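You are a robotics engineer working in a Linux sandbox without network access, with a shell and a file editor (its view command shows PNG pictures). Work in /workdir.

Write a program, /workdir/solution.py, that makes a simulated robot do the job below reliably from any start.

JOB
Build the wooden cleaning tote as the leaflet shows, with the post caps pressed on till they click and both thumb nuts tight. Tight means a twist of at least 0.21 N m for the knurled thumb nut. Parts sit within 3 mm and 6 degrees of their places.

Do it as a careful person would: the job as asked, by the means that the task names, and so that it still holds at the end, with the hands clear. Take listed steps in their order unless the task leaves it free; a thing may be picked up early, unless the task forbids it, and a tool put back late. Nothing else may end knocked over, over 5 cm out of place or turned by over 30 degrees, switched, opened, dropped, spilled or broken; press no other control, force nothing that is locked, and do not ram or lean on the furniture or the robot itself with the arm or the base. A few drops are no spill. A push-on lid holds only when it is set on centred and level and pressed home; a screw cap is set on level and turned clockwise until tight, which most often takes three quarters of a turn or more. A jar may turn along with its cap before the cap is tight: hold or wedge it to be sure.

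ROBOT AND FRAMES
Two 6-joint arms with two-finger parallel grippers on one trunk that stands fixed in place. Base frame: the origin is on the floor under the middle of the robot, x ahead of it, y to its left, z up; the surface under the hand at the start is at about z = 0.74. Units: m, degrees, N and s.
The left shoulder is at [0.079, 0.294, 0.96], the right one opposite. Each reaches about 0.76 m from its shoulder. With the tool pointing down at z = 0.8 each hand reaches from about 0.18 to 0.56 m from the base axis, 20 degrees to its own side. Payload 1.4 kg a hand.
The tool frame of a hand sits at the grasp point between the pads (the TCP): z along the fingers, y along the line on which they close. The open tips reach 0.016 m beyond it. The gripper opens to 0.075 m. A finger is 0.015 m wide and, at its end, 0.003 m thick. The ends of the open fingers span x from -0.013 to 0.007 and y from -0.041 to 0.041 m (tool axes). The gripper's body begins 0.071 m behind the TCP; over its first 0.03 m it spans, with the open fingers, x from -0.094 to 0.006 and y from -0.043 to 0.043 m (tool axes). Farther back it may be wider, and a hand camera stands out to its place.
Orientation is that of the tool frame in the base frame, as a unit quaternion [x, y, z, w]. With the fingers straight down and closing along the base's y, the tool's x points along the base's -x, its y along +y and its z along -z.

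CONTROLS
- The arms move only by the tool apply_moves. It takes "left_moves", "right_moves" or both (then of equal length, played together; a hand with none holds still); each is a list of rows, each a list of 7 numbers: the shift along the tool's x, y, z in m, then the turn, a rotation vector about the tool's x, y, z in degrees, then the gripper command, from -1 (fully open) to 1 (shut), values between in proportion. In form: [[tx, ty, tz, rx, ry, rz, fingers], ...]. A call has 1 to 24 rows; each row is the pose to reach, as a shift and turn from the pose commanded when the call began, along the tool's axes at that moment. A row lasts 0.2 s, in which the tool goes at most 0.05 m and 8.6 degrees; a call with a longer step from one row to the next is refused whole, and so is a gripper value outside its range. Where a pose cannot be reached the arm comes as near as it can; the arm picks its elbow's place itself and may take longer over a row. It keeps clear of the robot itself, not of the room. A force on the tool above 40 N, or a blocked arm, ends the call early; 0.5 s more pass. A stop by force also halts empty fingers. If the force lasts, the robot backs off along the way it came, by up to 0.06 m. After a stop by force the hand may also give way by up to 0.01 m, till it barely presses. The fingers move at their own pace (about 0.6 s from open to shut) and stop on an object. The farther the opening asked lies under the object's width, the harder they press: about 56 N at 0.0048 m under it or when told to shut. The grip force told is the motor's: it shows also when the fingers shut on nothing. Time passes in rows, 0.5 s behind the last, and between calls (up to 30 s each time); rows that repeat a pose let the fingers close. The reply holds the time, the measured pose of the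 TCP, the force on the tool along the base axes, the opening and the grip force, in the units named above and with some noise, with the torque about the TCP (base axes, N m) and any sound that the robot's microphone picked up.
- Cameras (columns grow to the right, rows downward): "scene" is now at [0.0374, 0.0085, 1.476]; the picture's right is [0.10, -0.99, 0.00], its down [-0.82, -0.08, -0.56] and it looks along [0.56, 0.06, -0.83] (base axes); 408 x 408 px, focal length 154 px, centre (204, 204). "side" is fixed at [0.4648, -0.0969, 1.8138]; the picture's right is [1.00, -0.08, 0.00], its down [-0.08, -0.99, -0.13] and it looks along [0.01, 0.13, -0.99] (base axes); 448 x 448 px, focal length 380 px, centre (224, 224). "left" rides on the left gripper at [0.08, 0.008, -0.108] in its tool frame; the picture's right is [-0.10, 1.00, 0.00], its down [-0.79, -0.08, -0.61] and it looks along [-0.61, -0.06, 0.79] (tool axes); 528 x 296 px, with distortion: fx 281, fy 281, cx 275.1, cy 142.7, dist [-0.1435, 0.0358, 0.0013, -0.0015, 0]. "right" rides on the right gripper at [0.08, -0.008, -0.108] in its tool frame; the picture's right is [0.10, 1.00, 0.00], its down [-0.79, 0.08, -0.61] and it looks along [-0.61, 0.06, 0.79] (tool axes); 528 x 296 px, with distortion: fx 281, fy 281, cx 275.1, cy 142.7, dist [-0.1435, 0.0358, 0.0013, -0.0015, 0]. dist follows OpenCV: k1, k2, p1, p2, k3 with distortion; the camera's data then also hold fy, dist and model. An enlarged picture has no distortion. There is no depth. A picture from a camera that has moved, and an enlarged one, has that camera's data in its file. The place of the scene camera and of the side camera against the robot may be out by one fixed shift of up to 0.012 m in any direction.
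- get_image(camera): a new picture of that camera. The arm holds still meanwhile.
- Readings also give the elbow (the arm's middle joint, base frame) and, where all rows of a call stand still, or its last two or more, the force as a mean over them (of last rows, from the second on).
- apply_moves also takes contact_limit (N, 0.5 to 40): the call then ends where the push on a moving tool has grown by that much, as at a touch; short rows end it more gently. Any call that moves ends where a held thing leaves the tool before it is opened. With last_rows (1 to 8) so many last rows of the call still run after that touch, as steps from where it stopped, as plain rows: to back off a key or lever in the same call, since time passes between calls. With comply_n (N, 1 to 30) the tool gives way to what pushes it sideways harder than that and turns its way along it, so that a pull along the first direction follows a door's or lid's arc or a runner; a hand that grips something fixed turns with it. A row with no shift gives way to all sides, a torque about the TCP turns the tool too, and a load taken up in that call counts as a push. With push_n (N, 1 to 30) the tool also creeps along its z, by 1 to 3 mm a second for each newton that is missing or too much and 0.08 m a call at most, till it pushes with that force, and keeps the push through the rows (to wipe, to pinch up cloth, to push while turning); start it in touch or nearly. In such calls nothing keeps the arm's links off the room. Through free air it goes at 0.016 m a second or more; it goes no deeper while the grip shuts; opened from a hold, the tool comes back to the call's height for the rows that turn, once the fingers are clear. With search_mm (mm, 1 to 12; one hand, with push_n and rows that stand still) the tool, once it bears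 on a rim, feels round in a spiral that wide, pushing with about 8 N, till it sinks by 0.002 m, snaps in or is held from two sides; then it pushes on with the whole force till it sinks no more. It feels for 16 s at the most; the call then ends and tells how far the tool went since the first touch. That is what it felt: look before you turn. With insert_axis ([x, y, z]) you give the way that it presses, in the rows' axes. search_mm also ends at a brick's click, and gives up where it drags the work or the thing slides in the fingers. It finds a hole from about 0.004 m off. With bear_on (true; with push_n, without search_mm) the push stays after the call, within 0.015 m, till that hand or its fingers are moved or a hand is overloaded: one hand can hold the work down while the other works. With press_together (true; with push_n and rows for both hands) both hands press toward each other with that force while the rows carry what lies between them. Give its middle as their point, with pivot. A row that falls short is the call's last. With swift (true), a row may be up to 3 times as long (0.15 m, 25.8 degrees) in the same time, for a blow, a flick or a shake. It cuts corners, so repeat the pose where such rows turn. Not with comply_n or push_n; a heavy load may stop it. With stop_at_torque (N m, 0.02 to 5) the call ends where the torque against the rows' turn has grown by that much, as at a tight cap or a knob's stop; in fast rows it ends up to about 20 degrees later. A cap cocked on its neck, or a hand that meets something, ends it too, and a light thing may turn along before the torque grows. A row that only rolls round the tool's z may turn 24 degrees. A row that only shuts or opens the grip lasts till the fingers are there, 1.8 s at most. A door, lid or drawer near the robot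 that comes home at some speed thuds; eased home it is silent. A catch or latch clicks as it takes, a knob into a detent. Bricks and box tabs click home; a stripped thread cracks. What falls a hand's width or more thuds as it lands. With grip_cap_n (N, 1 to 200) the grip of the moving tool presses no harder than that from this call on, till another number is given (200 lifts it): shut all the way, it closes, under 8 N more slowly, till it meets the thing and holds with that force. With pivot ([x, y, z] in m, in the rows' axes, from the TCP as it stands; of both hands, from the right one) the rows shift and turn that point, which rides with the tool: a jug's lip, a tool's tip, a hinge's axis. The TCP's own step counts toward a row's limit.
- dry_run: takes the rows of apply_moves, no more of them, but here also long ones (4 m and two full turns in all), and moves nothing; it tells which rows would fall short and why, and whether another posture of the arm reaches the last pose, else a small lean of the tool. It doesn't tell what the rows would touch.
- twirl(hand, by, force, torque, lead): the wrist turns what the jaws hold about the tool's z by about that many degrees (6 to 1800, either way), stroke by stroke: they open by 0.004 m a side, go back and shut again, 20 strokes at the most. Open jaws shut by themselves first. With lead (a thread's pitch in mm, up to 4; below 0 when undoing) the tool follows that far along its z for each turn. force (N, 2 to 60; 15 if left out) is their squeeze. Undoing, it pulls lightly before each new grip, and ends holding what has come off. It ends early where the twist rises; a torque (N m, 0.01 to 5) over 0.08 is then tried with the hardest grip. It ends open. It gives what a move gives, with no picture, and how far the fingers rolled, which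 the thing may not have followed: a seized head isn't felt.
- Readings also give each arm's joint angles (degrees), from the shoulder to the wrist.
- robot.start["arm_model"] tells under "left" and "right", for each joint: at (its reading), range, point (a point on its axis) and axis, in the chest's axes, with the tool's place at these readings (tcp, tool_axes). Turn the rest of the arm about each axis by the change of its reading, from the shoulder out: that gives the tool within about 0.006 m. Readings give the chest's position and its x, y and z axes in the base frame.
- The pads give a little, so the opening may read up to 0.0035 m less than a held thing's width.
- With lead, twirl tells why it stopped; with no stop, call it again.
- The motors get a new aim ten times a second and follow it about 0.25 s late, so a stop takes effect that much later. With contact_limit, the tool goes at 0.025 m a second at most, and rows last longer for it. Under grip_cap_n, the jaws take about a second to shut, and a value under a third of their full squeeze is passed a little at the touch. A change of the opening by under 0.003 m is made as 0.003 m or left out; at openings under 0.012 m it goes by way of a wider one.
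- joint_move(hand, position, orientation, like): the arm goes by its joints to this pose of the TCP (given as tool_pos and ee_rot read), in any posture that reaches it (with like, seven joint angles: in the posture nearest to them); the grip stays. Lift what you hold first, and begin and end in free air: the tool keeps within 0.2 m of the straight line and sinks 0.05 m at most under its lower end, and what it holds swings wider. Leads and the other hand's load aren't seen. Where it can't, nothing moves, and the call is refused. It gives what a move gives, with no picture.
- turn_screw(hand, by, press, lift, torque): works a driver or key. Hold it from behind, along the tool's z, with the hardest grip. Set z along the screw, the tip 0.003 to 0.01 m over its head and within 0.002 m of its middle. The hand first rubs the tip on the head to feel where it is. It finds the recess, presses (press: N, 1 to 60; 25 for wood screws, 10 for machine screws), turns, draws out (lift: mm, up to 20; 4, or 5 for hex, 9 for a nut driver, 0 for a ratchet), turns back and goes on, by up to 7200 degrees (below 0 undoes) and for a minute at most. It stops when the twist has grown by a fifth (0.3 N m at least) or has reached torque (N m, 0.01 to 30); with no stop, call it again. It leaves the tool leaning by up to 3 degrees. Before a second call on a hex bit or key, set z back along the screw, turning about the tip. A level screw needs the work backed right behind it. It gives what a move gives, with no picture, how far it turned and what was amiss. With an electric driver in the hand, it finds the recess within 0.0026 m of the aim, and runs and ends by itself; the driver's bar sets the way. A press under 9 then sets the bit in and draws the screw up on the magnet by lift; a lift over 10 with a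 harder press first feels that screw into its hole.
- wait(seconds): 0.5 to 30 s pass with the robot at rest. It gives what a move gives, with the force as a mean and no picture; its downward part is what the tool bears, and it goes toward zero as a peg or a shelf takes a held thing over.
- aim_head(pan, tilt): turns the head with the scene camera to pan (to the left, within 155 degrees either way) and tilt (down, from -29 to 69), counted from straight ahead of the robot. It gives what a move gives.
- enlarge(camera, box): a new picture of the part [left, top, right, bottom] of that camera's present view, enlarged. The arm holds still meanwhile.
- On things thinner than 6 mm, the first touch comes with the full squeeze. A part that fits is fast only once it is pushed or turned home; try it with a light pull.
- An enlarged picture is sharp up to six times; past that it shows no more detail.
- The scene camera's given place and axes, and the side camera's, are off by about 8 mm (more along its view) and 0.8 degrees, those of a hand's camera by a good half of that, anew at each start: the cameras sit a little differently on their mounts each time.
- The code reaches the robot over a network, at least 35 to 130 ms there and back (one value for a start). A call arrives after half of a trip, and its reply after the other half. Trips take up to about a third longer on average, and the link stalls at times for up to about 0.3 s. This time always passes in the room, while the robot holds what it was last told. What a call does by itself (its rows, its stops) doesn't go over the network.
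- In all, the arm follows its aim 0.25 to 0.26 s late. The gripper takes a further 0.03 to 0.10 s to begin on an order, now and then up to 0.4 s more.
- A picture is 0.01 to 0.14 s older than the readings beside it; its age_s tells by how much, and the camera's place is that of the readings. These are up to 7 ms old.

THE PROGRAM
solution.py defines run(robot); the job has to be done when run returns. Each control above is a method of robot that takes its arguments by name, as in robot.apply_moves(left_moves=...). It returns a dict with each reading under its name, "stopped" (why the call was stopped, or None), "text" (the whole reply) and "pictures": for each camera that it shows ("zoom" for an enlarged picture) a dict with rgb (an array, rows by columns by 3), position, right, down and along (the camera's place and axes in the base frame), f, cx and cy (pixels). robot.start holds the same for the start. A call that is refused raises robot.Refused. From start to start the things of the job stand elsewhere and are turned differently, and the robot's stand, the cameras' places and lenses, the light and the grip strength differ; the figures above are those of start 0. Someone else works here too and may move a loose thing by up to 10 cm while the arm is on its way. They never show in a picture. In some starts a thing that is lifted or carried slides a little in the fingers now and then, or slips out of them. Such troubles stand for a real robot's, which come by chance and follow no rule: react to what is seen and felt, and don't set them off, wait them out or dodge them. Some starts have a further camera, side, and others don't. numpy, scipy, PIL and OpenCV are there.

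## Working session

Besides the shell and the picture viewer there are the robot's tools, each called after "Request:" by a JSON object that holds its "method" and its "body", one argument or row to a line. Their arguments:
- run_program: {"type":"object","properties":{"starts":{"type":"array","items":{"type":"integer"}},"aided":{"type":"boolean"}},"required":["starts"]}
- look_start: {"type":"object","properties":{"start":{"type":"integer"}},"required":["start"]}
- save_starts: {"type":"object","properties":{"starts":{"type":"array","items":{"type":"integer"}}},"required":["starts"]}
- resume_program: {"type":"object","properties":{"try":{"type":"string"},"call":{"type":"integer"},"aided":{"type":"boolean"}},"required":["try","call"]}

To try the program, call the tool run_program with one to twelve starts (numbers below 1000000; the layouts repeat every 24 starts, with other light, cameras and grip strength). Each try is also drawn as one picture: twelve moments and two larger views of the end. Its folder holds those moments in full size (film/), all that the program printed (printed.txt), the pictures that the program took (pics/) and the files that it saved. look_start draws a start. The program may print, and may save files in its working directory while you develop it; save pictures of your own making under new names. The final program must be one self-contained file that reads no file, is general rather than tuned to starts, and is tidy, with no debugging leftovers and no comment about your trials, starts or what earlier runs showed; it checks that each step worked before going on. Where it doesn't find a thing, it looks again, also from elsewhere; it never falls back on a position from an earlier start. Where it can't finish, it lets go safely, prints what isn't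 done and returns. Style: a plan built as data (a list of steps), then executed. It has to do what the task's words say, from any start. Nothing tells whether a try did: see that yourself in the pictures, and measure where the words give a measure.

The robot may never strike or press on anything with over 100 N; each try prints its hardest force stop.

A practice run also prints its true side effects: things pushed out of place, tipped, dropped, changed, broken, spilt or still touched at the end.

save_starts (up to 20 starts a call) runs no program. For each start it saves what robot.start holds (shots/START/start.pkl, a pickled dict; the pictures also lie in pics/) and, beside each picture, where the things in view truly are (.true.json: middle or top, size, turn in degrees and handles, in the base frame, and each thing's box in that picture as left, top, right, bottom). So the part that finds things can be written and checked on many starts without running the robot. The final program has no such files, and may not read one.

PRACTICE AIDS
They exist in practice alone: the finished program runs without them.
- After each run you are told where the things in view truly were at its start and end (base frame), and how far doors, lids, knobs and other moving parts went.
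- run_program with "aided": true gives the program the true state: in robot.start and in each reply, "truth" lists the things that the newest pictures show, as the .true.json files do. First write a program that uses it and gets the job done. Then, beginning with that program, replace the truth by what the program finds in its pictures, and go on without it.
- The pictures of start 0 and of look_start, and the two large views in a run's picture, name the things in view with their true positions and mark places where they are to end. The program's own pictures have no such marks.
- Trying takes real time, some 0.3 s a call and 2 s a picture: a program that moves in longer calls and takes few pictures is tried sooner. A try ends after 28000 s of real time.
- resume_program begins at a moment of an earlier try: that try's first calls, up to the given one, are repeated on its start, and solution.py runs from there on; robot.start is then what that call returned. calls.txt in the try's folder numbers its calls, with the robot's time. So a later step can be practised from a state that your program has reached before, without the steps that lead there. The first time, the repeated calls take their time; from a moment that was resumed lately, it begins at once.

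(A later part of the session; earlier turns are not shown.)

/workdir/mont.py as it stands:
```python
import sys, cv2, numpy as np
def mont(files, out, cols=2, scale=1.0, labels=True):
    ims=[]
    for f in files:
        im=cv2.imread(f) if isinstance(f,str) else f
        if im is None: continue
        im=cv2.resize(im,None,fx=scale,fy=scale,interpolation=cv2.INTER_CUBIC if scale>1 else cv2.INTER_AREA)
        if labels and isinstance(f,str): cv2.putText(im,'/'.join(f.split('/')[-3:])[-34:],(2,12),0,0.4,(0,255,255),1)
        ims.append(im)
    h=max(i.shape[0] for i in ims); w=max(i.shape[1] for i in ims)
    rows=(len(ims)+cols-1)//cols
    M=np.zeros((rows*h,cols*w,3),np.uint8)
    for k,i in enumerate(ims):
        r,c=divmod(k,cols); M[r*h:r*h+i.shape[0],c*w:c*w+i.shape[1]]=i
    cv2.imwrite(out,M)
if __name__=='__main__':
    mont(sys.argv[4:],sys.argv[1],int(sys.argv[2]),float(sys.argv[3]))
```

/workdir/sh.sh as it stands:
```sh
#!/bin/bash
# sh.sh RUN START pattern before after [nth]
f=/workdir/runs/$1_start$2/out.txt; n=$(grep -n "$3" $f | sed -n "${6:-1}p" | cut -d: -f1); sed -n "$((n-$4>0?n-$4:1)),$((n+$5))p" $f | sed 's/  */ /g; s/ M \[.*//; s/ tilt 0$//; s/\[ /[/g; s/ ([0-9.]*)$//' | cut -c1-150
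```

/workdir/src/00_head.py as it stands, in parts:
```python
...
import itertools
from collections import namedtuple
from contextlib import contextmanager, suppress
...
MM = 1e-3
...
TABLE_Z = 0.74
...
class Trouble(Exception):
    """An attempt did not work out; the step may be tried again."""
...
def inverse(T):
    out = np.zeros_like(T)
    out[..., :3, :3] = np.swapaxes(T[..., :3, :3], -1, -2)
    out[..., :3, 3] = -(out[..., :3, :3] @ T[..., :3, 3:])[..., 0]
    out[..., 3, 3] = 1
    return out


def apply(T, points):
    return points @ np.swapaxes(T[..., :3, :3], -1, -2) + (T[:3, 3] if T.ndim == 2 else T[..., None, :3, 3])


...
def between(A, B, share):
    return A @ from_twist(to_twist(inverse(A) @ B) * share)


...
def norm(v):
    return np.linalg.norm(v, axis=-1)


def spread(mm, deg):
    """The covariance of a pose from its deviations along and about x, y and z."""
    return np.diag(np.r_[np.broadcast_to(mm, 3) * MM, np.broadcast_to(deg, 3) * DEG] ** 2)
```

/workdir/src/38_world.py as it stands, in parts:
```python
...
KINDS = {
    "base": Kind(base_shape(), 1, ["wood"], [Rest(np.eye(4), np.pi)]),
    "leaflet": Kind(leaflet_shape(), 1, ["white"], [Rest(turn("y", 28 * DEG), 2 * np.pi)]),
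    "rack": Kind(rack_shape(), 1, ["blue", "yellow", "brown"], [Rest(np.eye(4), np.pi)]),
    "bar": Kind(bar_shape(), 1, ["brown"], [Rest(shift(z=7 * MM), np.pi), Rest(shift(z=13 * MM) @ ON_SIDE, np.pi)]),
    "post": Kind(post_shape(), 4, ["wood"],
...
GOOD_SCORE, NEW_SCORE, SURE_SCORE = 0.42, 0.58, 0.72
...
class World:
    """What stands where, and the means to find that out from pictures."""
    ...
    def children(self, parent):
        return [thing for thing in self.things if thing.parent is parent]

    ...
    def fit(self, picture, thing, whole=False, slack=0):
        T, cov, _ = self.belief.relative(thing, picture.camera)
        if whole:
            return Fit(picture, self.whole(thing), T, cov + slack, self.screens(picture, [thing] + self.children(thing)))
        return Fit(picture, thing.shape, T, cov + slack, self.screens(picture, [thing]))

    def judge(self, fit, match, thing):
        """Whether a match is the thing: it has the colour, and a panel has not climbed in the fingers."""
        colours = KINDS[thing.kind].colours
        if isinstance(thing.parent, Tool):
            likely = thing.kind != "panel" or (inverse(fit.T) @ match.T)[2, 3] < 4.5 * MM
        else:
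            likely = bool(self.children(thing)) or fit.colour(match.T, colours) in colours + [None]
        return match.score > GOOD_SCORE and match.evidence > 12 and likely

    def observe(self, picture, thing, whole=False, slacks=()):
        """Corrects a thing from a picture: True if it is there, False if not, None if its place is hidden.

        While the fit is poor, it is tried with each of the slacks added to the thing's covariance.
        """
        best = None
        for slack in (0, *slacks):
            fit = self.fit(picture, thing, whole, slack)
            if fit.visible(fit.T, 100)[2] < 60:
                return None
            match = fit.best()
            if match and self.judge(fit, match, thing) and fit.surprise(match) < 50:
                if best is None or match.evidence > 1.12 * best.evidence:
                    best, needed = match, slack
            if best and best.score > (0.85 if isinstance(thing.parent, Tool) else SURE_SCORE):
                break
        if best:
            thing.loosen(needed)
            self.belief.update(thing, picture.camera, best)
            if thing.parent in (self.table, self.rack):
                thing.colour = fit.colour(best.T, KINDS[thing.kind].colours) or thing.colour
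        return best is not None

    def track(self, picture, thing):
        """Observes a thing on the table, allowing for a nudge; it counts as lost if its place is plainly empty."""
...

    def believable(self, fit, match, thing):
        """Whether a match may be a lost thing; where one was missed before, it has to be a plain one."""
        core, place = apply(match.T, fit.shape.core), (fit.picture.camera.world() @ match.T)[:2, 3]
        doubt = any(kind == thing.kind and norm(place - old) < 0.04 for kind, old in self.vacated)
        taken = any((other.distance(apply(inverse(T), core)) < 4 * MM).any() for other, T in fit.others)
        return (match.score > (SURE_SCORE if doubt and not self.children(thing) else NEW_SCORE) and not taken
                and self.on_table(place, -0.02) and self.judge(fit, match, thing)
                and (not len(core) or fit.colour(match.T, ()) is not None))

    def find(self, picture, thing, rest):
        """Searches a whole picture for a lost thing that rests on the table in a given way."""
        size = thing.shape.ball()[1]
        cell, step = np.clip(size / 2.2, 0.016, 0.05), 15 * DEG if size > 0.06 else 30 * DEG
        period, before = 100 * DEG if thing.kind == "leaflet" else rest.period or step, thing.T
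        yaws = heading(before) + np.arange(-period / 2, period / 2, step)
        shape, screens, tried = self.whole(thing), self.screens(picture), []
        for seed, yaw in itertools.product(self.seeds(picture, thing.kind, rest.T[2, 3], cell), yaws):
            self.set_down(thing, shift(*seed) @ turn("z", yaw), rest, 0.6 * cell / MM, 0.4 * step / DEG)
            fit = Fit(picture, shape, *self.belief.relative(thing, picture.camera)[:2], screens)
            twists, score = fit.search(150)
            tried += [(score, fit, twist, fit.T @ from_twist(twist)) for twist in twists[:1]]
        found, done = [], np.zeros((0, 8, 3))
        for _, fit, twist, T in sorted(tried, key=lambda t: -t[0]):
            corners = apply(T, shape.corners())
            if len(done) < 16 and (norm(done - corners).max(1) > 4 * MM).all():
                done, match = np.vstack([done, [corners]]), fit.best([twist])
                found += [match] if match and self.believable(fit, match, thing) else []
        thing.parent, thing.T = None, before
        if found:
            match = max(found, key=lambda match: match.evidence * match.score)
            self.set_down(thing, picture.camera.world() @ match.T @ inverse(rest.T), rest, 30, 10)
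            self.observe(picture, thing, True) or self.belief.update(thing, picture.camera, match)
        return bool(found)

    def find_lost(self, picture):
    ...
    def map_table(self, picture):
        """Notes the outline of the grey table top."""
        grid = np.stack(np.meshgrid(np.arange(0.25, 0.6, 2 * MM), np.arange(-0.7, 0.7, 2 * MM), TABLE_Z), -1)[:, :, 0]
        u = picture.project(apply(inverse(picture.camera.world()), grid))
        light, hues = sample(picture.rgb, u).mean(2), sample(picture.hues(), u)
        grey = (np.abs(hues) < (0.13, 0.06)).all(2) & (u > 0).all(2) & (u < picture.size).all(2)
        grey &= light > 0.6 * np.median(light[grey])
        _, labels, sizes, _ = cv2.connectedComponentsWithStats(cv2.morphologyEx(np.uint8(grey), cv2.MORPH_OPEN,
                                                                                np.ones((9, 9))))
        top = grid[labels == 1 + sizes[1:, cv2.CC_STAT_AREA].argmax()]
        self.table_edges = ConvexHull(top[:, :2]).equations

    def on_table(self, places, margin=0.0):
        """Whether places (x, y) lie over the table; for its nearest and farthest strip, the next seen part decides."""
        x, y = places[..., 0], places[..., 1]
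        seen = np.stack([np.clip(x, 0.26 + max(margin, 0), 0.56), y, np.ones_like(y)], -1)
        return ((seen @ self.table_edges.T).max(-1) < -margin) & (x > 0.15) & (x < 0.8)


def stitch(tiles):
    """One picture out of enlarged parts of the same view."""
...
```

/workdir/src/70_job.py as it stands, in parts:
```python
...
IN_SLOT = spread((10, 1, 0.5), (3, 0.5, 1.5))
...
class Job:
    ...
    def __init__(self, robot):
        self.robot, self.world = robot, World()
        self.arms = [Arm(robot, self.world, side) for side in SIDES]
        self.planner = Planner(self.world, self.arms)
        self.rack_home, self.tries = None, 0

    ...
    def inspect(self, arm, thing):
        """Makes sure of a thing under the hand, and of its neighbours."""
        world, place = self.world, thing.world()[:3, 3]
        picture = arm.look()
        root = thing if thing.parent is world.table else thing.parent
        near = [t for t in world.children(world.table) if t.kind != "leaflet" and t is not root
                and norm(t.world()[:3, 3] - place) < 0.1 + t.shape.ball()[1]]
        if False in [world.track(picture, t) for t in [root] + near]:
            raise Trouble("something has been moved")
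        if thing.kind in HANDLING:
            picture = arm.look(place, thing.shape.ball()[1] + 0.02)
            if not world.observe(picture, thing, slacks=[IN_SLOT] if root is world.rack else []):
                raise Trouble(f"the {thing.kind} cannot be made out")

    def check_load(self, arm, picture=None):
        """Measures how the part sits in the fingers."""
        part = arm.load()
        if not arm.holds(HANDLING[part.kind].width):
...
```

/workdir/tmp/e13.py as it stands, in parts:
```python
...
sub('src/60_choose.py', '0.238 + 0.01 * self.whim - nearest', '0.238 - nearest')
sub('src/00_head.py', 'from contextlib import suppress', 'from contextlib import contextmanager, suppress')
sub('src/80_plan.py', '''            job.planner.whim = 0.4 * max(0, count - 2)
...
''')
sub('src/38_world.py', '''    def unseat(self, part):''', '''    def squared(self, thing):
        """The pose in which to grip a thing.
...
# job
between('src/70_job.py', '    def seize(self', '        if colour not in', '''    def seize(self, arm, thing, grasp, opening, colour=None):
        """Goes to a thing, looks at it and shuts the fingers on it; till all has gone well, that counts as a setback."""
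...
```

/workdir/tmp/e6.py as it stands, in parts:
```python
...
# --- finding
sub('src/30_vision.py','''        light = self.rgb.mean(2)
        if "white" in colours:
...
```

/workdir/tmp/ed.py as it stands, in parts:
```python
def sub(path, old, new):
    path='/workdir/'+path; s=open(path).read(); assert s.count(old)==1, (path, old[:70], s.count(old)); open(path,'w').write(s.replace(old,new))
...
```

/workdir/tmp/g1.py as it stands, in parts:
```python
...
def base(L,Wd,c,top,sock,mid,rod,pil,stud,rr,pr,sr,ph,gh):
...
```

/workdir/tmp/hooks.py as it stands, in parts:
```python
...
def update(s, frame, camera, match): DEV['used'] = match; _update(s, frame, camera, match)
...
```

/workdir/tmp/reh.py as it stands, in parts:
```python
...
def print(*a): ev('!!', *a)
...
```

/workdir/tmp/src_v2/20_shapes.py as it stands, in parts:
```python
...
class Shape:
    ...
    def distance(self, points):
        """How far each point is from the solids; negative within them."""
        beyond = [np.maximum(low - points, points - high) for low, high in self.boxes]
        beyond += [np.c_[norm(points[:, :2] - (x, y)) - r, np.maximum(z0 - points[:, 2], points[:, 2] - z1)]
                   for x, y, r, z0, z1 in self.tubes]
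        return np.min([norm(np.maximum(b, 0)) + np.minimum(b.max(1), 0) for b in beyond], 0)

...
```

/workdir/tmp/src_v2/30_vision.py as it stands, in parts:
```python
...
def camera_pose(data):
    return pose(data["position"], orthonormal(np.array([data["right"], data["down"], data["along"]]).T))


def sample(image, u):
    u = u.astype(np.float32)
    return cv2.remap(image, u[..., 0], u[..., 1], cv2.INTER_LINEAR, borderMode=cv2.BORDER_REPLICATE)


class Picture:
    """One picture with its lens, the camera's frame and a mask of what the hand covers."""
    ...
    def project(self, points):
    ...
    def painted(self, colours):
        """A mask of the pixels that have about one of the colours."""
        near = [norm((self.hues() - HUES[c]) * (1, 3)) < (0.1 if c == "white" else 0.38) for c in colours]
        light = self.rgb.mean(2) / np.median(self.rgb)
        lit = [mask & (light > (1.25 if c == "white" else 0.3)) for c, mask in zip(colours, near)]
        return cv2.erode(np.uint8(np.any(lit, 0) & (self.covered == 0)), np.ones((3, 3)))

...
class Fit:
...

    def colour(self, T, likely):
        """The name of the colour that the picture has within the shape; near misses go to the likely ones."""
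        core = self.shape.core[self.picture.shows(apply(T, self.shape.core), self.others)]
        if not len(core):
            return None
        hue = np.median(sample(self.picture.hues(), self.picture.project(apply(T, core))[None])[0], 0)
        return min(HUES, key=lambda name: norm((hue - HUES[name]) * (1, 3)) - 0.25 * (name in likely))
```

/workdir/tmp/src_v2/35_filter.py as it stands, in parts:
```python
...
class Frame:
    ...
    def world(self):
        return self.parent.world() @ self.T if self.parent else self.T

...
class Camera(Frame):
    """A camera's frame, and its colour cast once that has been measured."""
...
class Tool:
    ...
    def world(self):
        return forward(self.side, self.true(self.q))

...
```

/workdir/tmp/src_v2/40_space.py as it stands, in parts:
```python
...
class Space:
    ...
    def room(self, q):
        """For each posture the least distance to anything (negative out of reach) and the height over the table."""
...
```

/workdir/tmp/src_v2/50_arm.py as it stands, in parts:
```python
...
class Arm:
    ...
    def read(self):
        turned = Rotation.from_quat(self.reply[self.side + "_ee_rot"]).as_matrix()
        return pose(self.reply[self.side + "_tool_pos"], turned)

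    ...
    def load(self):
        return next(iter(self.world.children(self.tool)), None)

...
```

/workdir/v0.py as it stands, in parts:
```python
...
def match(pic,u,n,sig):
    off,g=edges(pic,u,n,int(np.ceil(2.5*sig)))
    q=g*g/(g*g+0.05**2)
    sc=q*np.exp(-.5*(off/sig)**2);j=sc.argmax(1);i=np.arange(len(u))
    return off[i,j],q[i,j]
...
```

```bash
cd /workdir && ./sh.sh 024 37 "PRINT put in the post cap 3" 12 30; ./sh.sh 024 37 "PRINT lay out" 8 4
```

```text
[625 1016] grip 44.6
[626 1018] STEP put in the post cap 3 real 1293 cpu 209
[626 1018] carry 0.2 left
[626 1018] route room 32 mid 40 40 via [4 16 98 66 0 63 -40 7 103 71 0 31]
[628 1024] swing r p[79. -513. 976.] q[-88. -3. 109. 79. -1. 1.]
[628 1024] route room 40 mid 40 32 via [40 1 82 76 1 -30 -17 18 56 79 1 -43]
[630 1033] swing l p[308. -81. 803.] q[-54. 53. 68. 59. -0. -70.]
[631 1033] see#248 cap True s0.83 e158 su3 tier0/1 None d [2.1 -1.4 2.7 -0.4 -0.2 0.1] err [7.4 7.7 -1.7]
[631 1033] see#249 base True s0.78 e646 su9 tier0/1 brown d [2.3 -2.8 -0.4 -0.1 0. -0.3] err [4.9 7.8 -0.5]
[631 1033] see#250 nut True s0.87 e168 su21 tier0/1 yellow d [-0.9 5.1 0.7 0.3 0.1 -0.2] 
[631 1033] see#251 cap True s0.87 e64 su1 tier1/2 None d [-3.9 -2.4 0. -0. 0.1 0. ] err [7.3 7.5 -2.2]
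[632 1033] see cap None
[632 1033] PRINT put in the post cap 3: the cap cannot be made out
[633 1037] recover missing []
[633 1037] carry 0.2 left
[633 1037] route room 40 mid 40 32 via [-55 50 55 75 0 -26 -59 52 61 67 0 16]
[634 1042] swing l p[302. -82. 805.] q[-64. 53. 66. 60. -0. 55.]
[635 1042] see cap None
[635 1042] see#254 base True s0.77 e295 su8 tier1/2 None d [1.8 5.5 2.9 0.4 -0.5 -1.3] err [8.3 8.2 -1.4]
[635 1042] see#255 nut True s0.90 e99 su3 tier0/1 yellow d [1.6 -1.8 -1. -0. -0.2 0.2] 
[635 1042] see cap None
[636 1042] see cap None
[636 1042] PRINT put in the post cap 3: the cap cannot be made out
[637 1046] recover missing []
[637 1046] carry 0.2 left
[637 1046] route room 40 mid 37 26 via [-63 49 56 74 0 67 -63 49 66 64 0 77]
[638 1049] swing l p[302. -84. 800.] q[-65. 49. 75. 56. -0. 84.]
[639 1049] see cap None
[639 1049] see#259 base True s0.66 e366 su7 tier0/3 white d [1.5 0.9 -0.3 0.5 -0.5 0.5] err [6.5 7.2 -1.5]
[639 1049] see#260 nut True s0.91 e65 su9 tier0/1 yellow d [-0.4 1.2 0.4 0.1 0.1 -0.3] 
[639 1049] see cap None
[640 1049] see cap None
[640 1049] PRINT put in the post cap 3: the cap cannot be made out
[641 1053] recover missing []
[641 1053] carry 0.2 left
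[641 1053] route room 40 mid 40 32 via [-62 48 56 76 0 68 -61 53 57 70 0 49]
[642 1056] swing l p[300. -84. 806.] q[-62. 57. 59. 64. -0. 28.]
[643 1056] see cap None
[643 1056] see base None
[643 1056] see#265 nut True s0.91 e143 su3 tier0/1 yellow d [-0.8 -2.7 2.3 -0.2 0.3 0.2] 
[643 1056] see cap None
[644 1056] see cap None
[644 1056] PRINT put in the post cap 3: the cap cannot be made out
[235 365] ferry nut [197.4 51.5] 14.1 right [290. -160.]
[235 365] route room 22 mid 40 40 via [25 -4 127 56 19 58 55 -4 118 66 10 29]
[237 386] swing l p[82. 513. 980.] q[83. -4. 107. 76. 0. -2.]
[237 386] route room 40 mid 40 12 via [-40 1 110 79 -14 -38 34 -11 101 70 -29 -63]
[239 396] swing r p[205. 48. 809.] q[55. 48. 80. 75. -40. -92.]
[240 396] see nut None
[240 396] see#105 base True s0.67 e432 su2 tier0/3 brown d [2.4 -1.8 -1.3 -0.1 -0.6 0. ] err [6.1 9. -1. ]
[241 396] see nut None
[241 396] PRINT lay out the parts that the tote would hem in: the nut cannot be made out
[242 399] recover missing []
[242 399] hemmed_in [('nut', array([198., 52.]))]
[242 399] ferry nut [197.5 51.7] 15.5 right [290. -160.]
[242 399] route room 14 mid 12 11 via [57 47 77 77 -39 -93 57 48 78 74 -40 -93]
```

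```bash
cd /workdir && ls runs/024_start37/pics | sed -n '1,3p'; grep -n "get_image\|enlarge" runs/024_start37/calls.txt | awk -F: '$1>=630 && $1<=641' | cut -c1-120; ls runs/024_start37/pics | grep "^6[34]" | tr '\n' ' '; ls runs/024_start41/pics | head -30 | tr '\n' ' '
```

```text
000_left.json
000_left.png
000_right.json
631:631 1033.3 s get_image
632:632 1034.0 s enlarge
635:635 1042.6 s get_image
636:636 1043.2 s enlarge
639:639 1049.0 s get_image
640:640 1049.9 s enlarge
638_right.json 638_right.png 639_zoom.json 639_zoom.png 646_zoom.json 646_zoom.png 648_zoom.json 648_zoom.png 000_left.json 000_left.png 000_right.json 000_right.png 000_scene.json 000_scene.png 000_side.json 000_side.png 006_zoom.json 006_zoom.png 007_zoom.json 007_zoom.png 008_zoom.json 008_zoom.png 009_zoom.json 009_zoom.png 010_zoom.json 010_zoom.png 011_zoom.json 011_zoom.png 012_zoom.json 012_zoom.png 013_zoom.json 013_zoom.png 017_zoom.json 017_zoom.png 019_zoom.json 019_zoom.png 021_left.json 021_left.png 
```

```bash
cd /workdir && ls runs/024_start37/pics/*.png | tail -32 | sed 's/.*\///' | tr '\n' ' '; python3 mont.py tmp/m.jpg 3 0.7 runs/024_start37/o0249.jpg runs/024_start37/o0254.jpg runs/024_start37/o0265.jpg runs/024_start37/o0105.jpg $(ls runs/024_start41/pics/0{07,10,11}_zoom.png | head -2)
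```

```text
619_zoom.png 638_right.png 639_zoom.png 646_zoom.png 648_zoom.png 650_right.png 651_zoom.png 657_zoom.png 679_left.png 680_zoom.png 683_left.png 684_zoom.png 687_left.png 688_zoom.png 691_left.png 692_zoom.png 695_left.png 696_zoom.png 700_left.png 701_zoom.png 704_left.png 705_zoom.png 709_left.png 710_zoom.png 713_left.png 714_zoom.png 718_left.png 719_zoom.png 722_left.png 723_zoom.png 726_left.png 727_zoom.png 
```

View /workdir/tmp/m.jpg

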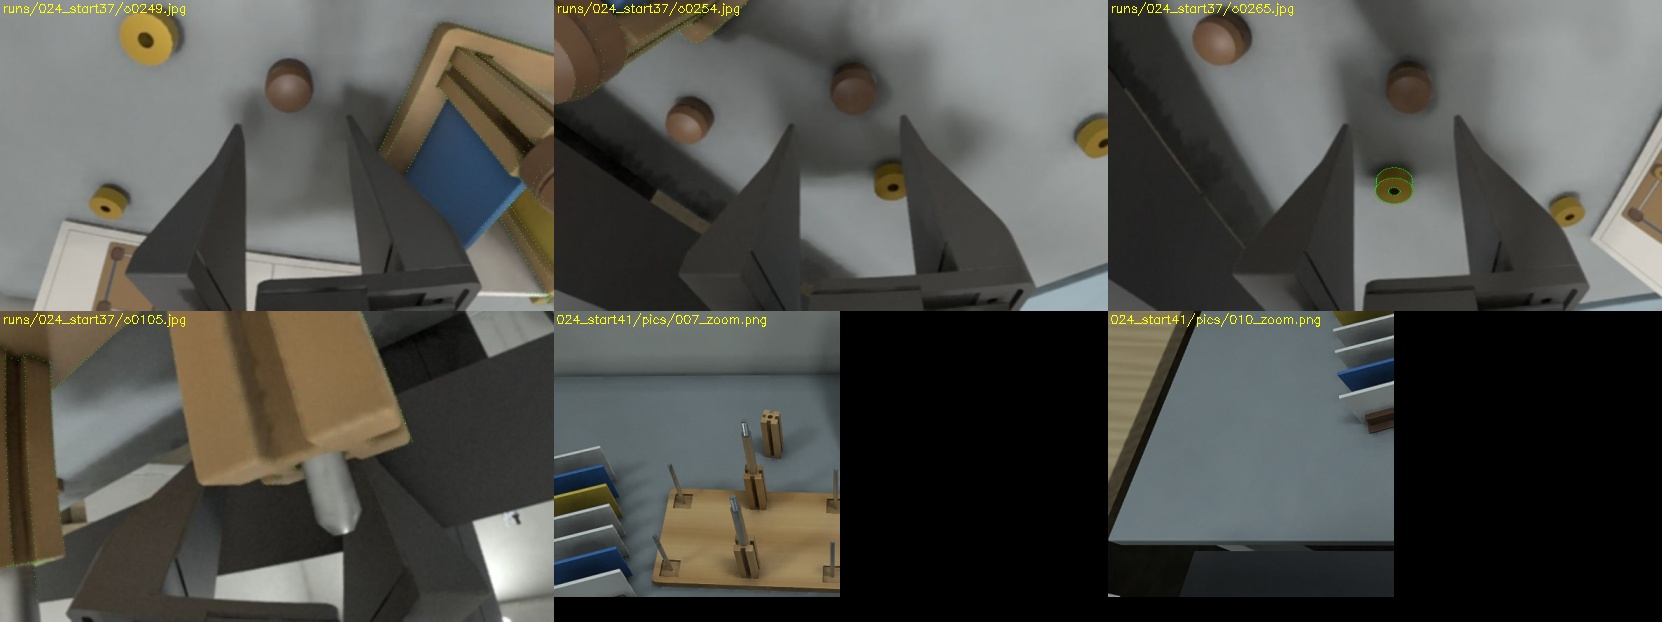

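```bash
cd /workdir && grep "find cap\|see#.* cap \|ferry cap\|STEP put in the post cap\|see cap" runs/024_start37/out.txt | sed 's/  */ /g; s/ tilt 0$//' | cut -c1-135 | head -40
```

```text
[ 11 11] see#10 cap True s0.87 e145 su0 tier0/1 brown d [-0. -0. -0. 0. -0. -0.] err [10.5 15. -1.2]
[ 11 11] find cap True [305.5 -75. 750. ] (0.7)
[ 11 11] see#11 cap True s0.90 e141 su0 tier0/1 brown d [ 0. -0. -0.1 0. -0. -0. ] err far
[ 11 11] find cap True [ 366.4 -174.9 750. ] (0.6)
[ 11 11] see#12 cap True s0.85 e134 su0 tier0/1 brown d [-0. -0. -0.1 0.1 -0. -0. ] err [10.9 15.4 -1.2]
[ 11 11] find cap True [363.9 -61.6 750. ] (0.5)
[ 11 11] see#13 cap True s0.55 e41 su12 tier0/1 None d [104.6 -19.5 -0. -0. 0. -0. ] err [ 3.9 16.9 -1.1]
[ 11 11] find cap True [298.9 -73.1 750.2] (0.4)
[ 52 116] see cap None
[ 52 116] see#38 cap True s0.82 e48 su5 tier0/1 brown d [-0.1 -0.2 -0.2 -0. 0.1 -0. ] err far
[ 52 116] see#39 cap True s0.79 e130 su2 tier0/1 brown d [-0.1 0.2 0.1 -0. -0. 0. ] err [11.5 10. -3.3]
[ 52 116] see cap None
[ 85 157] see#55 cap True s0.82 e91 su1 tier0/1 brown d [-0.2 0. 0.1 0. 0. 0. ] err far
[ 137 231] see cap None
[ 137 231] see#74 cap True s0.83 e127 su1 tier0/1 brown d [-0.5 -1.3 0. -0.1 0. -0.1] err far
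[ 137 231] see cap None
[ 200 321] see cap None
[ 553 914] STEP put in the post cap 1 real 1151 cpu 198
[ 556 921] see#222 cap True s0.72 e140 su2 tier0/1 brown d [ 0.6 -2.5 2. -0.4 -0.2 -0.1] err [12.3 10.2 -1.9]
[ 556 921] see#224 cap True s0.65 e75 su4 tier0/3 brown d [-0.4 0. 0.3 -0.1 0. -0.1] err [11.8 8.8 -1.5]
[ 556 921] see#225 cap True s0.77 e122 su2 tier0/1 brown d [ 0.3 0.1 0.5 -0.1 -0.1 0. ] err far
[ 556 921] see#226 cap False s0.12 e-10 su0 tier0/1 None d [ 0. -0. -0.1 0. -0. -0. ] err [ 7.5 7.7 -1.7]
[ 557 921] see#227 cap True s0.72 e293 su3 tier0/1 brown d [-0. -0.3 0.5 -0.2 -0. -0. ] err [12.2 10.8 -1.7]
[ 562 928] see#228 cap True s0.86 e302 su1 tier0/1 brown d [ 0. -0. 1.2 -0.3 -0.4 -0. ] err [12.7 9.9 -0.4]
[ 564 930] see#229 cap True s0.83 e280 su0 tier0/3 brown d [ 0. -0. -0. 0. 0. 0.] err [12.7 10.3 0.7] tilt 1
[ 567 935] see#231 cap True s0.84 e182 su0 tier0/3 brown d [ 0.1 -0. -0.2 0. -0. -0. ] err [10.6 11.7 -2.2] tilt 1
[ 573 942] see#233 cap True s0.81 e175 su0 tier0/3 brown d [-0.1 -0. 0. 0. 0.1 0. ] err [10.6 10.6 -1.3]
[ 587 961] STEP put in the post cap 2 real 1227 cpu 204
[ 591 976] see#235 cap True s0.78 e176 su4 tier0/1 brown d [-0.9 1.2 -1.4 0.1 0.1 0.1] err far
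[ 591 976] see cap None
[ 591 976] see cap None
[ 592 976] see#240 cap True s0.75 e308 su3 tier0/1 brown d [-0.2 -0.2 -0.1 -0.1 0.1 0. ] err far
[ 599 984] see#241 cap True s0.85 e320 su0 tier0/1 brown d [ 0.5 -0. -0.7 -0.2 0.3 0. ] err far
[ 601 986] see#242 cap True s0.84 e320 su0 tier0/3 brown d [ 0.1 0. -0.1 0.1 0. 0. ] err far
[ 604 991] see#244 cap True s0.73 e146 su1 tier0/3 brown d [ 0.1 0. -0.2 0. -0. -0. ] err far
[ 610 997] see#246 cap True s0.75 e163 su0 tier0/3 brown d [-0.1 0. 0. 0. 0.1 -0. ] err far
[ 626 1018] STEP put in the post cap 3 real 1293 cpu 209
[ 631 1033] see#248 cap True s0.83 e158 su3 tier0/1 None d [ 2.1 -1.4 2.7 -0.4 -0.2 0.1] err [ 7.4 7.7 -1.7]
[ 631 1033] see#251 cap True s0.87 e64 su1 tier1/2 None d [-3.9 -2.4 0. -0. 0.1 0. ] err [ 7.3 7.5 -2.2]
[ 632 1033] see cap None
```

```bash
cd /workdir && cat > tmp/f1.py <<'EOF'
exec(open('/workdir/tmp/off.py').read())
import json
from PIL import Image
def head(run):
    d='/workdir/runs/'+run; W=World()
    data=stitch([{**json.load(open(g)),'rgb':np.array(Image.open(g[:-4]+'png').convert('RGB'))} for g in sorted(glob.glob(d+'/pics/*zoom.json'))[:8]])
    W.head=Camera(W.belief,W.floor,camera_pose(data),spread((6,6,9),.6));pic=Picture(data,W.head);W.map_table(pic)
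    return W,pic,data
if __name__=='__main__':
    W,pic,data=head(sys.argv[1])
    print('cast',W.head.cast*100)
    im=np.clip(data['rgb'],0,255).astype(np.uint8)[:,:,::-1].copy()
    m=pic.painted(KINDS['rack'].colours)
    im2=im.copy(); im2[m>0]=(0,0,255)
    seeds=W.seeds(pic,'rack',0,.05); print(np.array(seeds)*1e3)
    cv2.imwrite('/workdir/tmp/m.jpg',cv2.resize(np.vstack([im,im2]),None,fx=.6,fy=.6))
    print(W.table_edges[:,2].shape)
EOF
OMP_NUM_THREADS=1 python3 tmp/f1.py 024_start41
```

```text
cast [-12.7   3.7]
[[ 423.6   24.8]
 [ 475.7   23.1]
 [ 424.3   73.3]
 [ 475.   -22.1]
 [ 423.2  -20.8]
 [ 478.5   76.4]
 [ 669.9 -373.9]
 [ 625.9 -327. ]
 [ 628.8 -377. ]
 [ 331.4   32.6]
 [ 674.2 -420.6]
 [ 285.    83.5]
 [ 514.8   26.4]
 [ 670.4 -333.1]
 [ 517.7  -23.4]
 [ 381.2   21.6]
 [ 516.4   70.1]
 [ 311.5   63.3]
 [ 472.6 -317. ]
 [ 365.8 -429.8]
 [ 673.2   73.8]
 [ 628.7 -411.2]
 [ 391.4  -19.2]
 [ 381.3 -462.9]
 [ 394.    76. ]
 [ 319.2 -137.4]
 [ 627.9   69.1]
 [ 624.3 -174.3]
 [ 478.4 -125.9]
 [ 355.9 -326.5]
 [ 737.3 -127.8]
 [ 632.7 -133.6]]
(5,)
```

View /workdir/tmp/m.jpg

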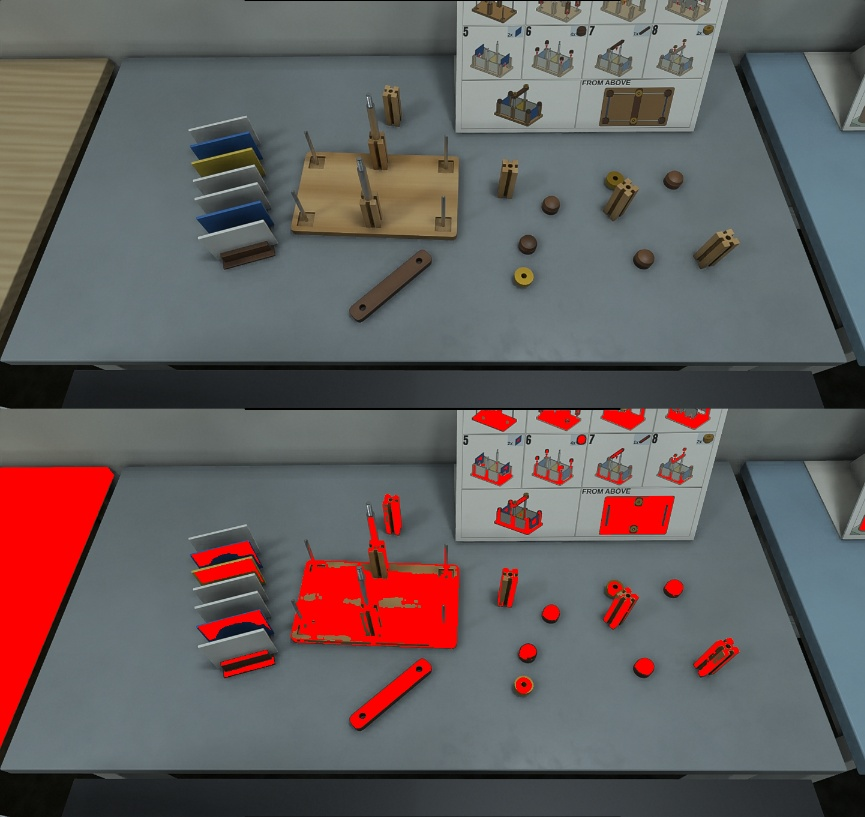

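```bash
cd /workdir && cat > tmp/f2.py <<'EOF'
exec(open('/workdir/tmp/f1.py').read().split("if __name__")[0])
runs={}
for d in sorted(glob.glob('/workdir/runs/*_start*')):
    z=sorted(glob.glob(d+'/pics/*zoom.json'))
    if len(z)>=8 and int(d.split('/')[-1][:3])>=7 and json.load(open(z[0])).get('f',0)>0: runs[int(d.split('start')[1])]=d.split('/')[-1]
ims=[]
for s,r in sorted(runs.items()):
    try: W,pic,data=head(r)
    except Exception as e: print(s,r,e); continue
    grid=np.stack(np.meshgrid(np.arange(0.15,0.85,2*MM),np.arange(-0.85,0.85,2*MM),TABLE_Z),-1)[:,:,0]
    u=pic.project(apply(inverse(pic.camera.world()),grid))
    im=np.clip(sample(pic.rgb,u)*1.2,0,255).astype(np.uint8)[:,:,::-1].copy()
    inside=np.uint8((np.dstack([grid[...,:2],np.ones(grid.shape[:2])])@W.table_edges.T).max(-1)<0)
    cv2.drawContours(im,cv2.findContours(inside,0,1)[0],-1,(0,0,255),3)
    im=cv2.resize(np.ascontiguousarray(im.transpose(1,0,2)[::-1,::-1]),None,fx=.45,fy=.45,interpolation=cv2.INTER_AREA)
    cv2.putText(im,str(s),(3,15),0,.55,(0,255,255),1); ims.append(im)
while len(ims)%4: ims.append(ims[0]*0)
cv2.imwrite('/workdir/tmp/m.jpg',np.vstack([np.hstack(ims[k:k+4]) for k in range(0,len(ims),4)]))
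EOF
OMP_NUM_THREADS=1 python3 tmp/f2.py
```

```text
(no output)
```

View /workdir/tmp/m.jpg

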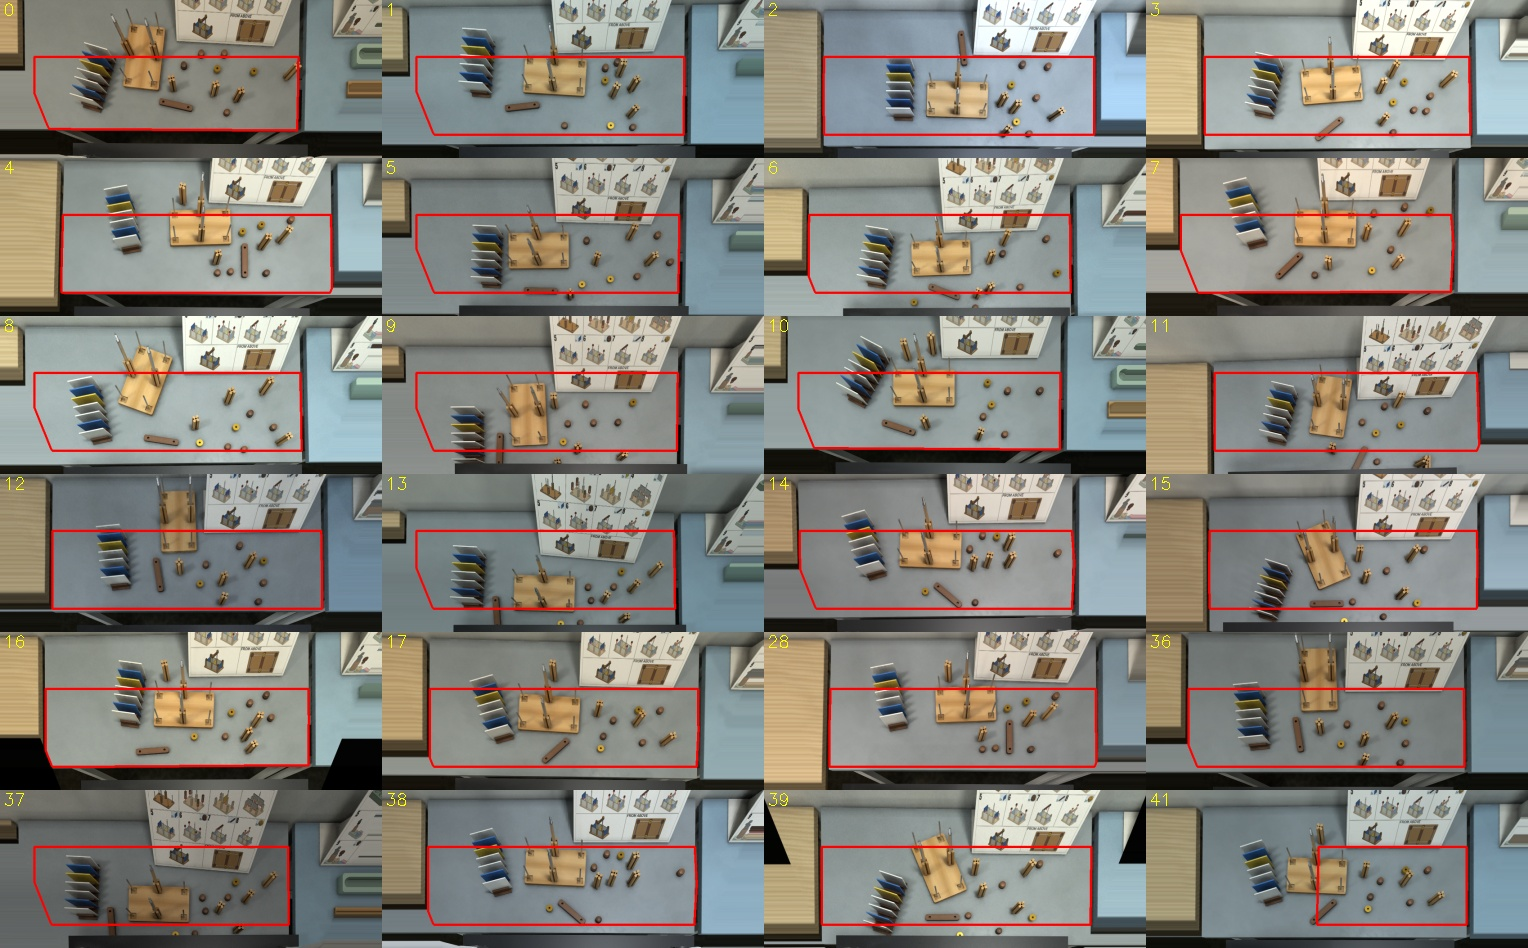

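```bash
cd /workdir && python3 - <<'EOF'
exec(open('/workdir/tmp/ed.py').read())
import inspect
print(open('/workdir/tmp/ed.py').read())
EOF
grep -n "see#13\|see#12\|find cap" runs/024_start37/out.txt | head -5 | cut -c1-140; python3 mont.py tmp/m.jpg 1 0.6 runs/024_start37/o0013.jpg
```

```text
def sub(path, old, new):
    path='/workdir/'+path; s=open(path).read(); assert s.count(old)==1, (path, old[:70], s.count(old)); open(path,'w').write(s.replace(old,new))
def between(path, a, b, new):
    path='/workdir/'+path; s=open(path).read(); assert s.count(a)==1, (path, a, s.count(a)); i=s.index(a); j=s.index(b,i+1); open(path,'w').write(s[:i]+new+s[j:])

27:[  11   11]  find cap True [305.5 -75.  750. ] (0.7)
29:[  11   11]  find cap True [ 366.4 -174.9  750. ] (0.6)
30:[  11   11]   see#12 cap True s0.85 e134 su0 tier0/1 brown d [-0.  -0.  -0.1  0.1 -0.  -0. ] err [10.9 15.4 -1.2] tilt 0
31:[  11   11]  find cap True [363.9 -61.6 750. ] (0.5)
32:[  11   11]   see#13 cap True s0.55 e41 su12 tier0/1 None d [104.6 -19.5  -0.   -0.    0.   -0. ] err [ 3.9 16.9 -1.1] tilt 0
```

View /workdir/tmp/m.jpg

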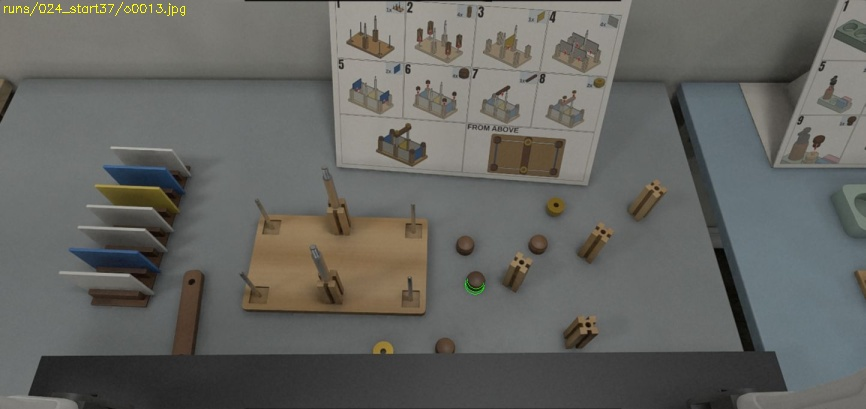

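```bash
cd /workdir && cat > tmp/e14.py <<'EOF'
exec(open('/workdir/tmp/ed.py').read())
between('src/38_world.py', '    def judge(self', '    def observe(self', '''    def judge(self, fit, match, thing):
        """Whether a match is the thing: by its colour and its room, and a panel has not climbed in the fingers."""
        colours = KINDS[thing.kind].colours
        if isinstance(thing.parent, Tool):
            likely = thing.kind != "panel" or (inverse(fit.T) @ match.T)[2, 3] < 4.5 * MM
        else:
            likely = bool(self.children(thing)) or (fit.colour(match.T, colours) in colours + [None]
                                                    and fit.room(match.T, self.base.shape) > 0)
        return match.score > GOOD_SCORE and match.evidence > 12 and likely

''')
between('src/38_world.py', '    def believable(self', '    def find(self', '''    def believable(self, fit, match, thing):
        """Whether a match may be a lost thing; where one was missed before, it has to be a plain one."""
        place = (fit.picture.camera.world() @ match.T)[:2, 3]
        doubt = any(kind == thing.kind and norm(place - old) < 0.04 for kind, old in self.vacated)
        return (match.score > (SURE_SCORE if doubt and not self.children(thing) else NEW_SCORE)
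                and self.on_table(place, -0.02) and self.judge(fit, match, thing)
                and (thing is self.rack or fit.room(match.T) > 4 * MM and fit.colour(match.T, ()) is not None))

''')
sub('src/38_world.py', '''            self.observe(picture, thing, True) or self.belief.update(thing, picture.camera, match)
''', '''            self.belief.update(thing, picture.camera, match)
            self.track(picture, thing)
''')
sub('src/30_vision.py', '''    def colour(self, T, likely):''', '''    def room(self, T, but=None):
        """How far the shape's core is from the other shapes."""
        core = apply(T, self.shape.core)
        return min((other.distance(apply(inverse(U), core)).min(initial=1) for other, U in self.others
                    if other is not but), default=1)

    def colour(self, T, likely):''')
between('src/38_world.py', '        grey &= light > 0.6', '    def on_table', '''        grey &= light > 0.6 * np.median(light[grey])
        grey = cv2.morphologyEx(np.uint8(grey), cv2.MORPH_OPEN, np.ones((9, 9)))
        # Things may part the top into patches; those that come near the middle belong to it.
        patches = cv2.connectedComponents(grey)[1]
        sizes = np.bincount(patches[grey > 0])
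        own = [k for k in np.unique(patches[(grey > 0) & (np.abs(grid[..., 1]) < 0.42)]) if sizes[k] > 300]
        self.table_edges = ConvexHull(grid[np.isin(patches, own)][:, :2]).equations

''')
sub('src/70_job.py', '''            if not world.observe(picture, thing, slacks=[IN_SLOT] if root is world.rack else []):
                raise Trouble(f"the {thing.kind} cannot be made out")
''', '''            if not world.observe(picture, thing, slacks=[IN_SLOT] if root is world.rack else []):
                self.misses[thing] += 1
                if thing is root and self.misses[thing] % 2 == 0:
                    thing.parent = None
                raise Trouble(f"the {thing.kind} cannot be made out")
''')
sub('src/70_job.py', '''        """Makes sure of a thing under the hand, and of its neighbours."""''', '''        """Makes sure of a thing under the hand and of its neighbours; at every second miss it counts as lost."""''')
sub('src/70_job.py', 'self.rack_home, self.tries = None, 0', 'self.rack_home, self.tries, self.misses = None, 0, Counter()')
sub('src/00_head.py', 'from collections import namedtuple', 'from collections import Counter, namedtuple')
EOF
python3 tmp/e14.py && ./build.sh tmp/hooks.py; ./sh.sh 024 36 "the base sticks" 32 2 | grep -v route | cut -c1-125; ./sh.sh 024 39 "gripped anew" 22 3 | grep -v route | cut -c1-125
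```

```text
built 2577
[103 181] see#52 post True s0.81 e583 su2 tier0/1 wood d [-1.7 1.4 0.2 0.2 0.2 -0. ] err [-11.7 3.2 -0.7]
[103 181] see#53 base True s0.82 e657 su4 tier0/1 wood d [0.2 -1. -0.1 -0.1 -0. -0.2] err [-12.3 4. 1.6]
[103 181] see nut None
[103 181] see#55 cap True s0.73 e36 su0 tier0/1 brown d [0.1 0. -0. -0. -0. 0. ] err [-11.4 2.4 -0.8]
[104 181] see#56 post True s0.81 e841 su0 tier0/1 wood d [-0. 0. 0.1 0. -0. 0.1] err [-11.8 3.3 -0.5]
[105 182] settle True [0.5 0.8 0.8]
[111 189] settle False [-0.8 0.7 -1.6]
[112 190] grip 23.1
[113 190] see#57 post True s0.77 e611 su5 tier0/3 wood d [0.8 0.3 1.3 -0.1 0. 1.2] err [-12.1 3.7 0.8]
[115 193] see#58 post True s0.81 e653 su4 tier0/3 wood d [0.5 -0.1 -0.4 -0. -0.1 -0.1] err [-11.2 4.6 0.2]
[117 201] swing l p[294. 17. 861.] q[-57. 28. 96. 52. 0. 61.]
[118 201] see#59 post True s0.71 e539 su2 tier0/3 wood d [-0.4 0. 0.3 0. 0.1 0.1] err [-11.1 4.6 1.5] tilt 1
[119 203] settle True [-0.2 0.4 2.7 -0.2 0.6 2.7]
[121 206] grip 45.9
[123 208] see#60 post True s0.74 e685 su6 tier0/1 wood d [-0.6 -1.2 3. 0.2 0.1 -0. ] err [-11.1 5.7 -0.5]
[125 215] swing l p[621. 124. 933.] q[-16. 42. 66. 24. 9. 6.]
[126 215] see#61 base True s0.68 e413 su3 tier0/3 None d [1.3 0.7 -0.8 -0.2 0. 0.1] err [-11.8 3.7 1.9]
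[128 218] settle True [0.2 0.4 1.5]
[130 222] settle True [-0.2 0.1 -0.4]
[131 223] grip 11.9
[136 227] settle False [-0.5 0.3 -2.9]
[138 228] see#62 base True s0.78 e1126 su0 tier0/1 wood d [-0.4 -0.4 1. 0. 0. 0.4] err [-12. 2.7 1.2]
[140 230] see#63 base True s0.78 e1135 su0 tier0/1 wood d [0.8 0.7 0.7 0.1 0.1 1.2] err [-12.5 2.5 1.1]
[142 232] see#64 base True s0.80 e1183 su1 tier0/1 wood d [-0. 1.1 2.2 0.7 0.1 0.7] err [-13.6 2.3 1.8] tilt 1
[144 234] see#65 base True s0.83 e1258 su2 tier0/1 wood d [-0.5 0.6 2. 0.9 0.2 -0.1] err [-12.8 1.8 0.8] tilt 1
[146 236] see#66 base True s0.81 e864 su0 tier0/1 wood d [0.5 -1.4 -1.2 0.1 0.3 0.4] err [-11.9 2.6 1.4]
[148 238] see#67 base True s0.85 e724 su8 tier0/1 wood d [6.3 1.4 -1.3 0.3 0.4 7.3] err [-14.3 0.6 1.1]
[150 241] see#68 base True s0.80 e673 su11 tier0/1 None d [7.5 0.9 -2.3 0.4 0.4 8.4] err [-15.2 0.5 0.4]
[152 243] see#69 base True s0.76 e581 su24 tier0/1 None d [11.3 1.7 -3.6 0.6 0.4 11.9] err [-14.7 0.7 -0.4]
[154 245] see#70 base True s0.71 e468 su38 tier0/3 None d [13.1 2.6 -4.7 0.8 0.8 15.4] err [-16.7 0.6 -1.1]
[154 245] PRINT set the base within reach: the base sticks
[155 247] grip 29.7
[156 250] recover missing []
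[346 548] settle True [-0.6 -1.3 1.7 -0.6 -1.3 1.7]
[348 550] grip 50.2
[350 552] see#149 nut True s0.84 e311 su0 tier0/1 yellow d [1.4 0. -0.1 -0.1 -0.1 0.1] 
[350 552] best_haul base 4.6 right [364.3 -19.3] -> [350. 40.] turn 0 blockers []
[352 559] swing l p[81. 515. 975.] q[86. -1. 107. 79. -0. 5.]
[354 569] swing r p[311. -14. 922.] q[57. 25. 87. 69. 1. -87.]
[355 569] see#150 base True s0.72 e960 su5 tier0/1 wood d [2.4 -3.1 2.2 -0.2 -0.5 -0.2] err [8.7 -5.7 1.4]
[357 571] settle True [-0.9 -0.5 -0.9]
[359 574] settle True [0.2 0.2 0.2]
[360 575] grip 12.0
[365 579] settle False [-0.5 -0.9 -3.2]
[367 580] see#151 base True s0.74 e1306 su5 tier0/1 wood d [-0.4 2.3 3.1 1.6 -0.6 -0.7] err [9.3 -5.1 1.1] tilt 1
[369 581] see#152 base True s0.73 e1292 su12 tier0/1 wood d [-0.7 2.9 3.7 2.9 -0.6 -1.8] err [9.8 -5. -0.1] tilt 3
[371 582] see#153 base True s0.76 e1365 su23 tier0/1 wood d [-1.2 3.1 4.3 4.3 -0.4 -2.6] err [10.6 -4.4 -1.6] tilt 4
[373 583] see#154 base True s0.76 e1352 su26 tier0/1 wood d [-1.9 1.2 3.8 4.8 -0.1 -3.1] err [10.8 -3.9 -2.9] tilt 5
[375 585] see#155 base True s0.79 e1438 su26 tier0/1 wood d [-2.3 0.4 3. 4.8 -0.1 -4.3] err [12.2 -4.4 -3.3] tilt 5
[377 586] see#156 base True s0.79 e1321 su26 tier0/1 wood d [-4. 0.7 3. 4.7 0.5 -4.5] err [12.2 -3. -4.1] tilt 5
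[379 587] see#157 base True s0.79 e1341 su12 tier0/1 wood d [-2.2 -2.9 0.4 3.2 0.6 -4. ] err [12.9 -3.6 -3.6] tilt 4
[381 589] see#158 base True s0.77 e1289 su6 tier0/1 wood d [-3.2 -3.1 0.8 1.7 0.9 -3.5] err [11.2 -1.4 -3.4] tilt 3
[383 590] see#159 base True s0.78 e1308 su4 tier0/1 wood d [-3.2 -4. -0.3 -0.3 0.9 -4.4] err [10.7 0.7 -1.1] tilt 1
[383 590] PRINT lay out the parts that the tote would hem in: the base has to be gripped anew
[384 592] grip 27.9
[385 594] recover missing []
[385 594] hemmed_in []
```

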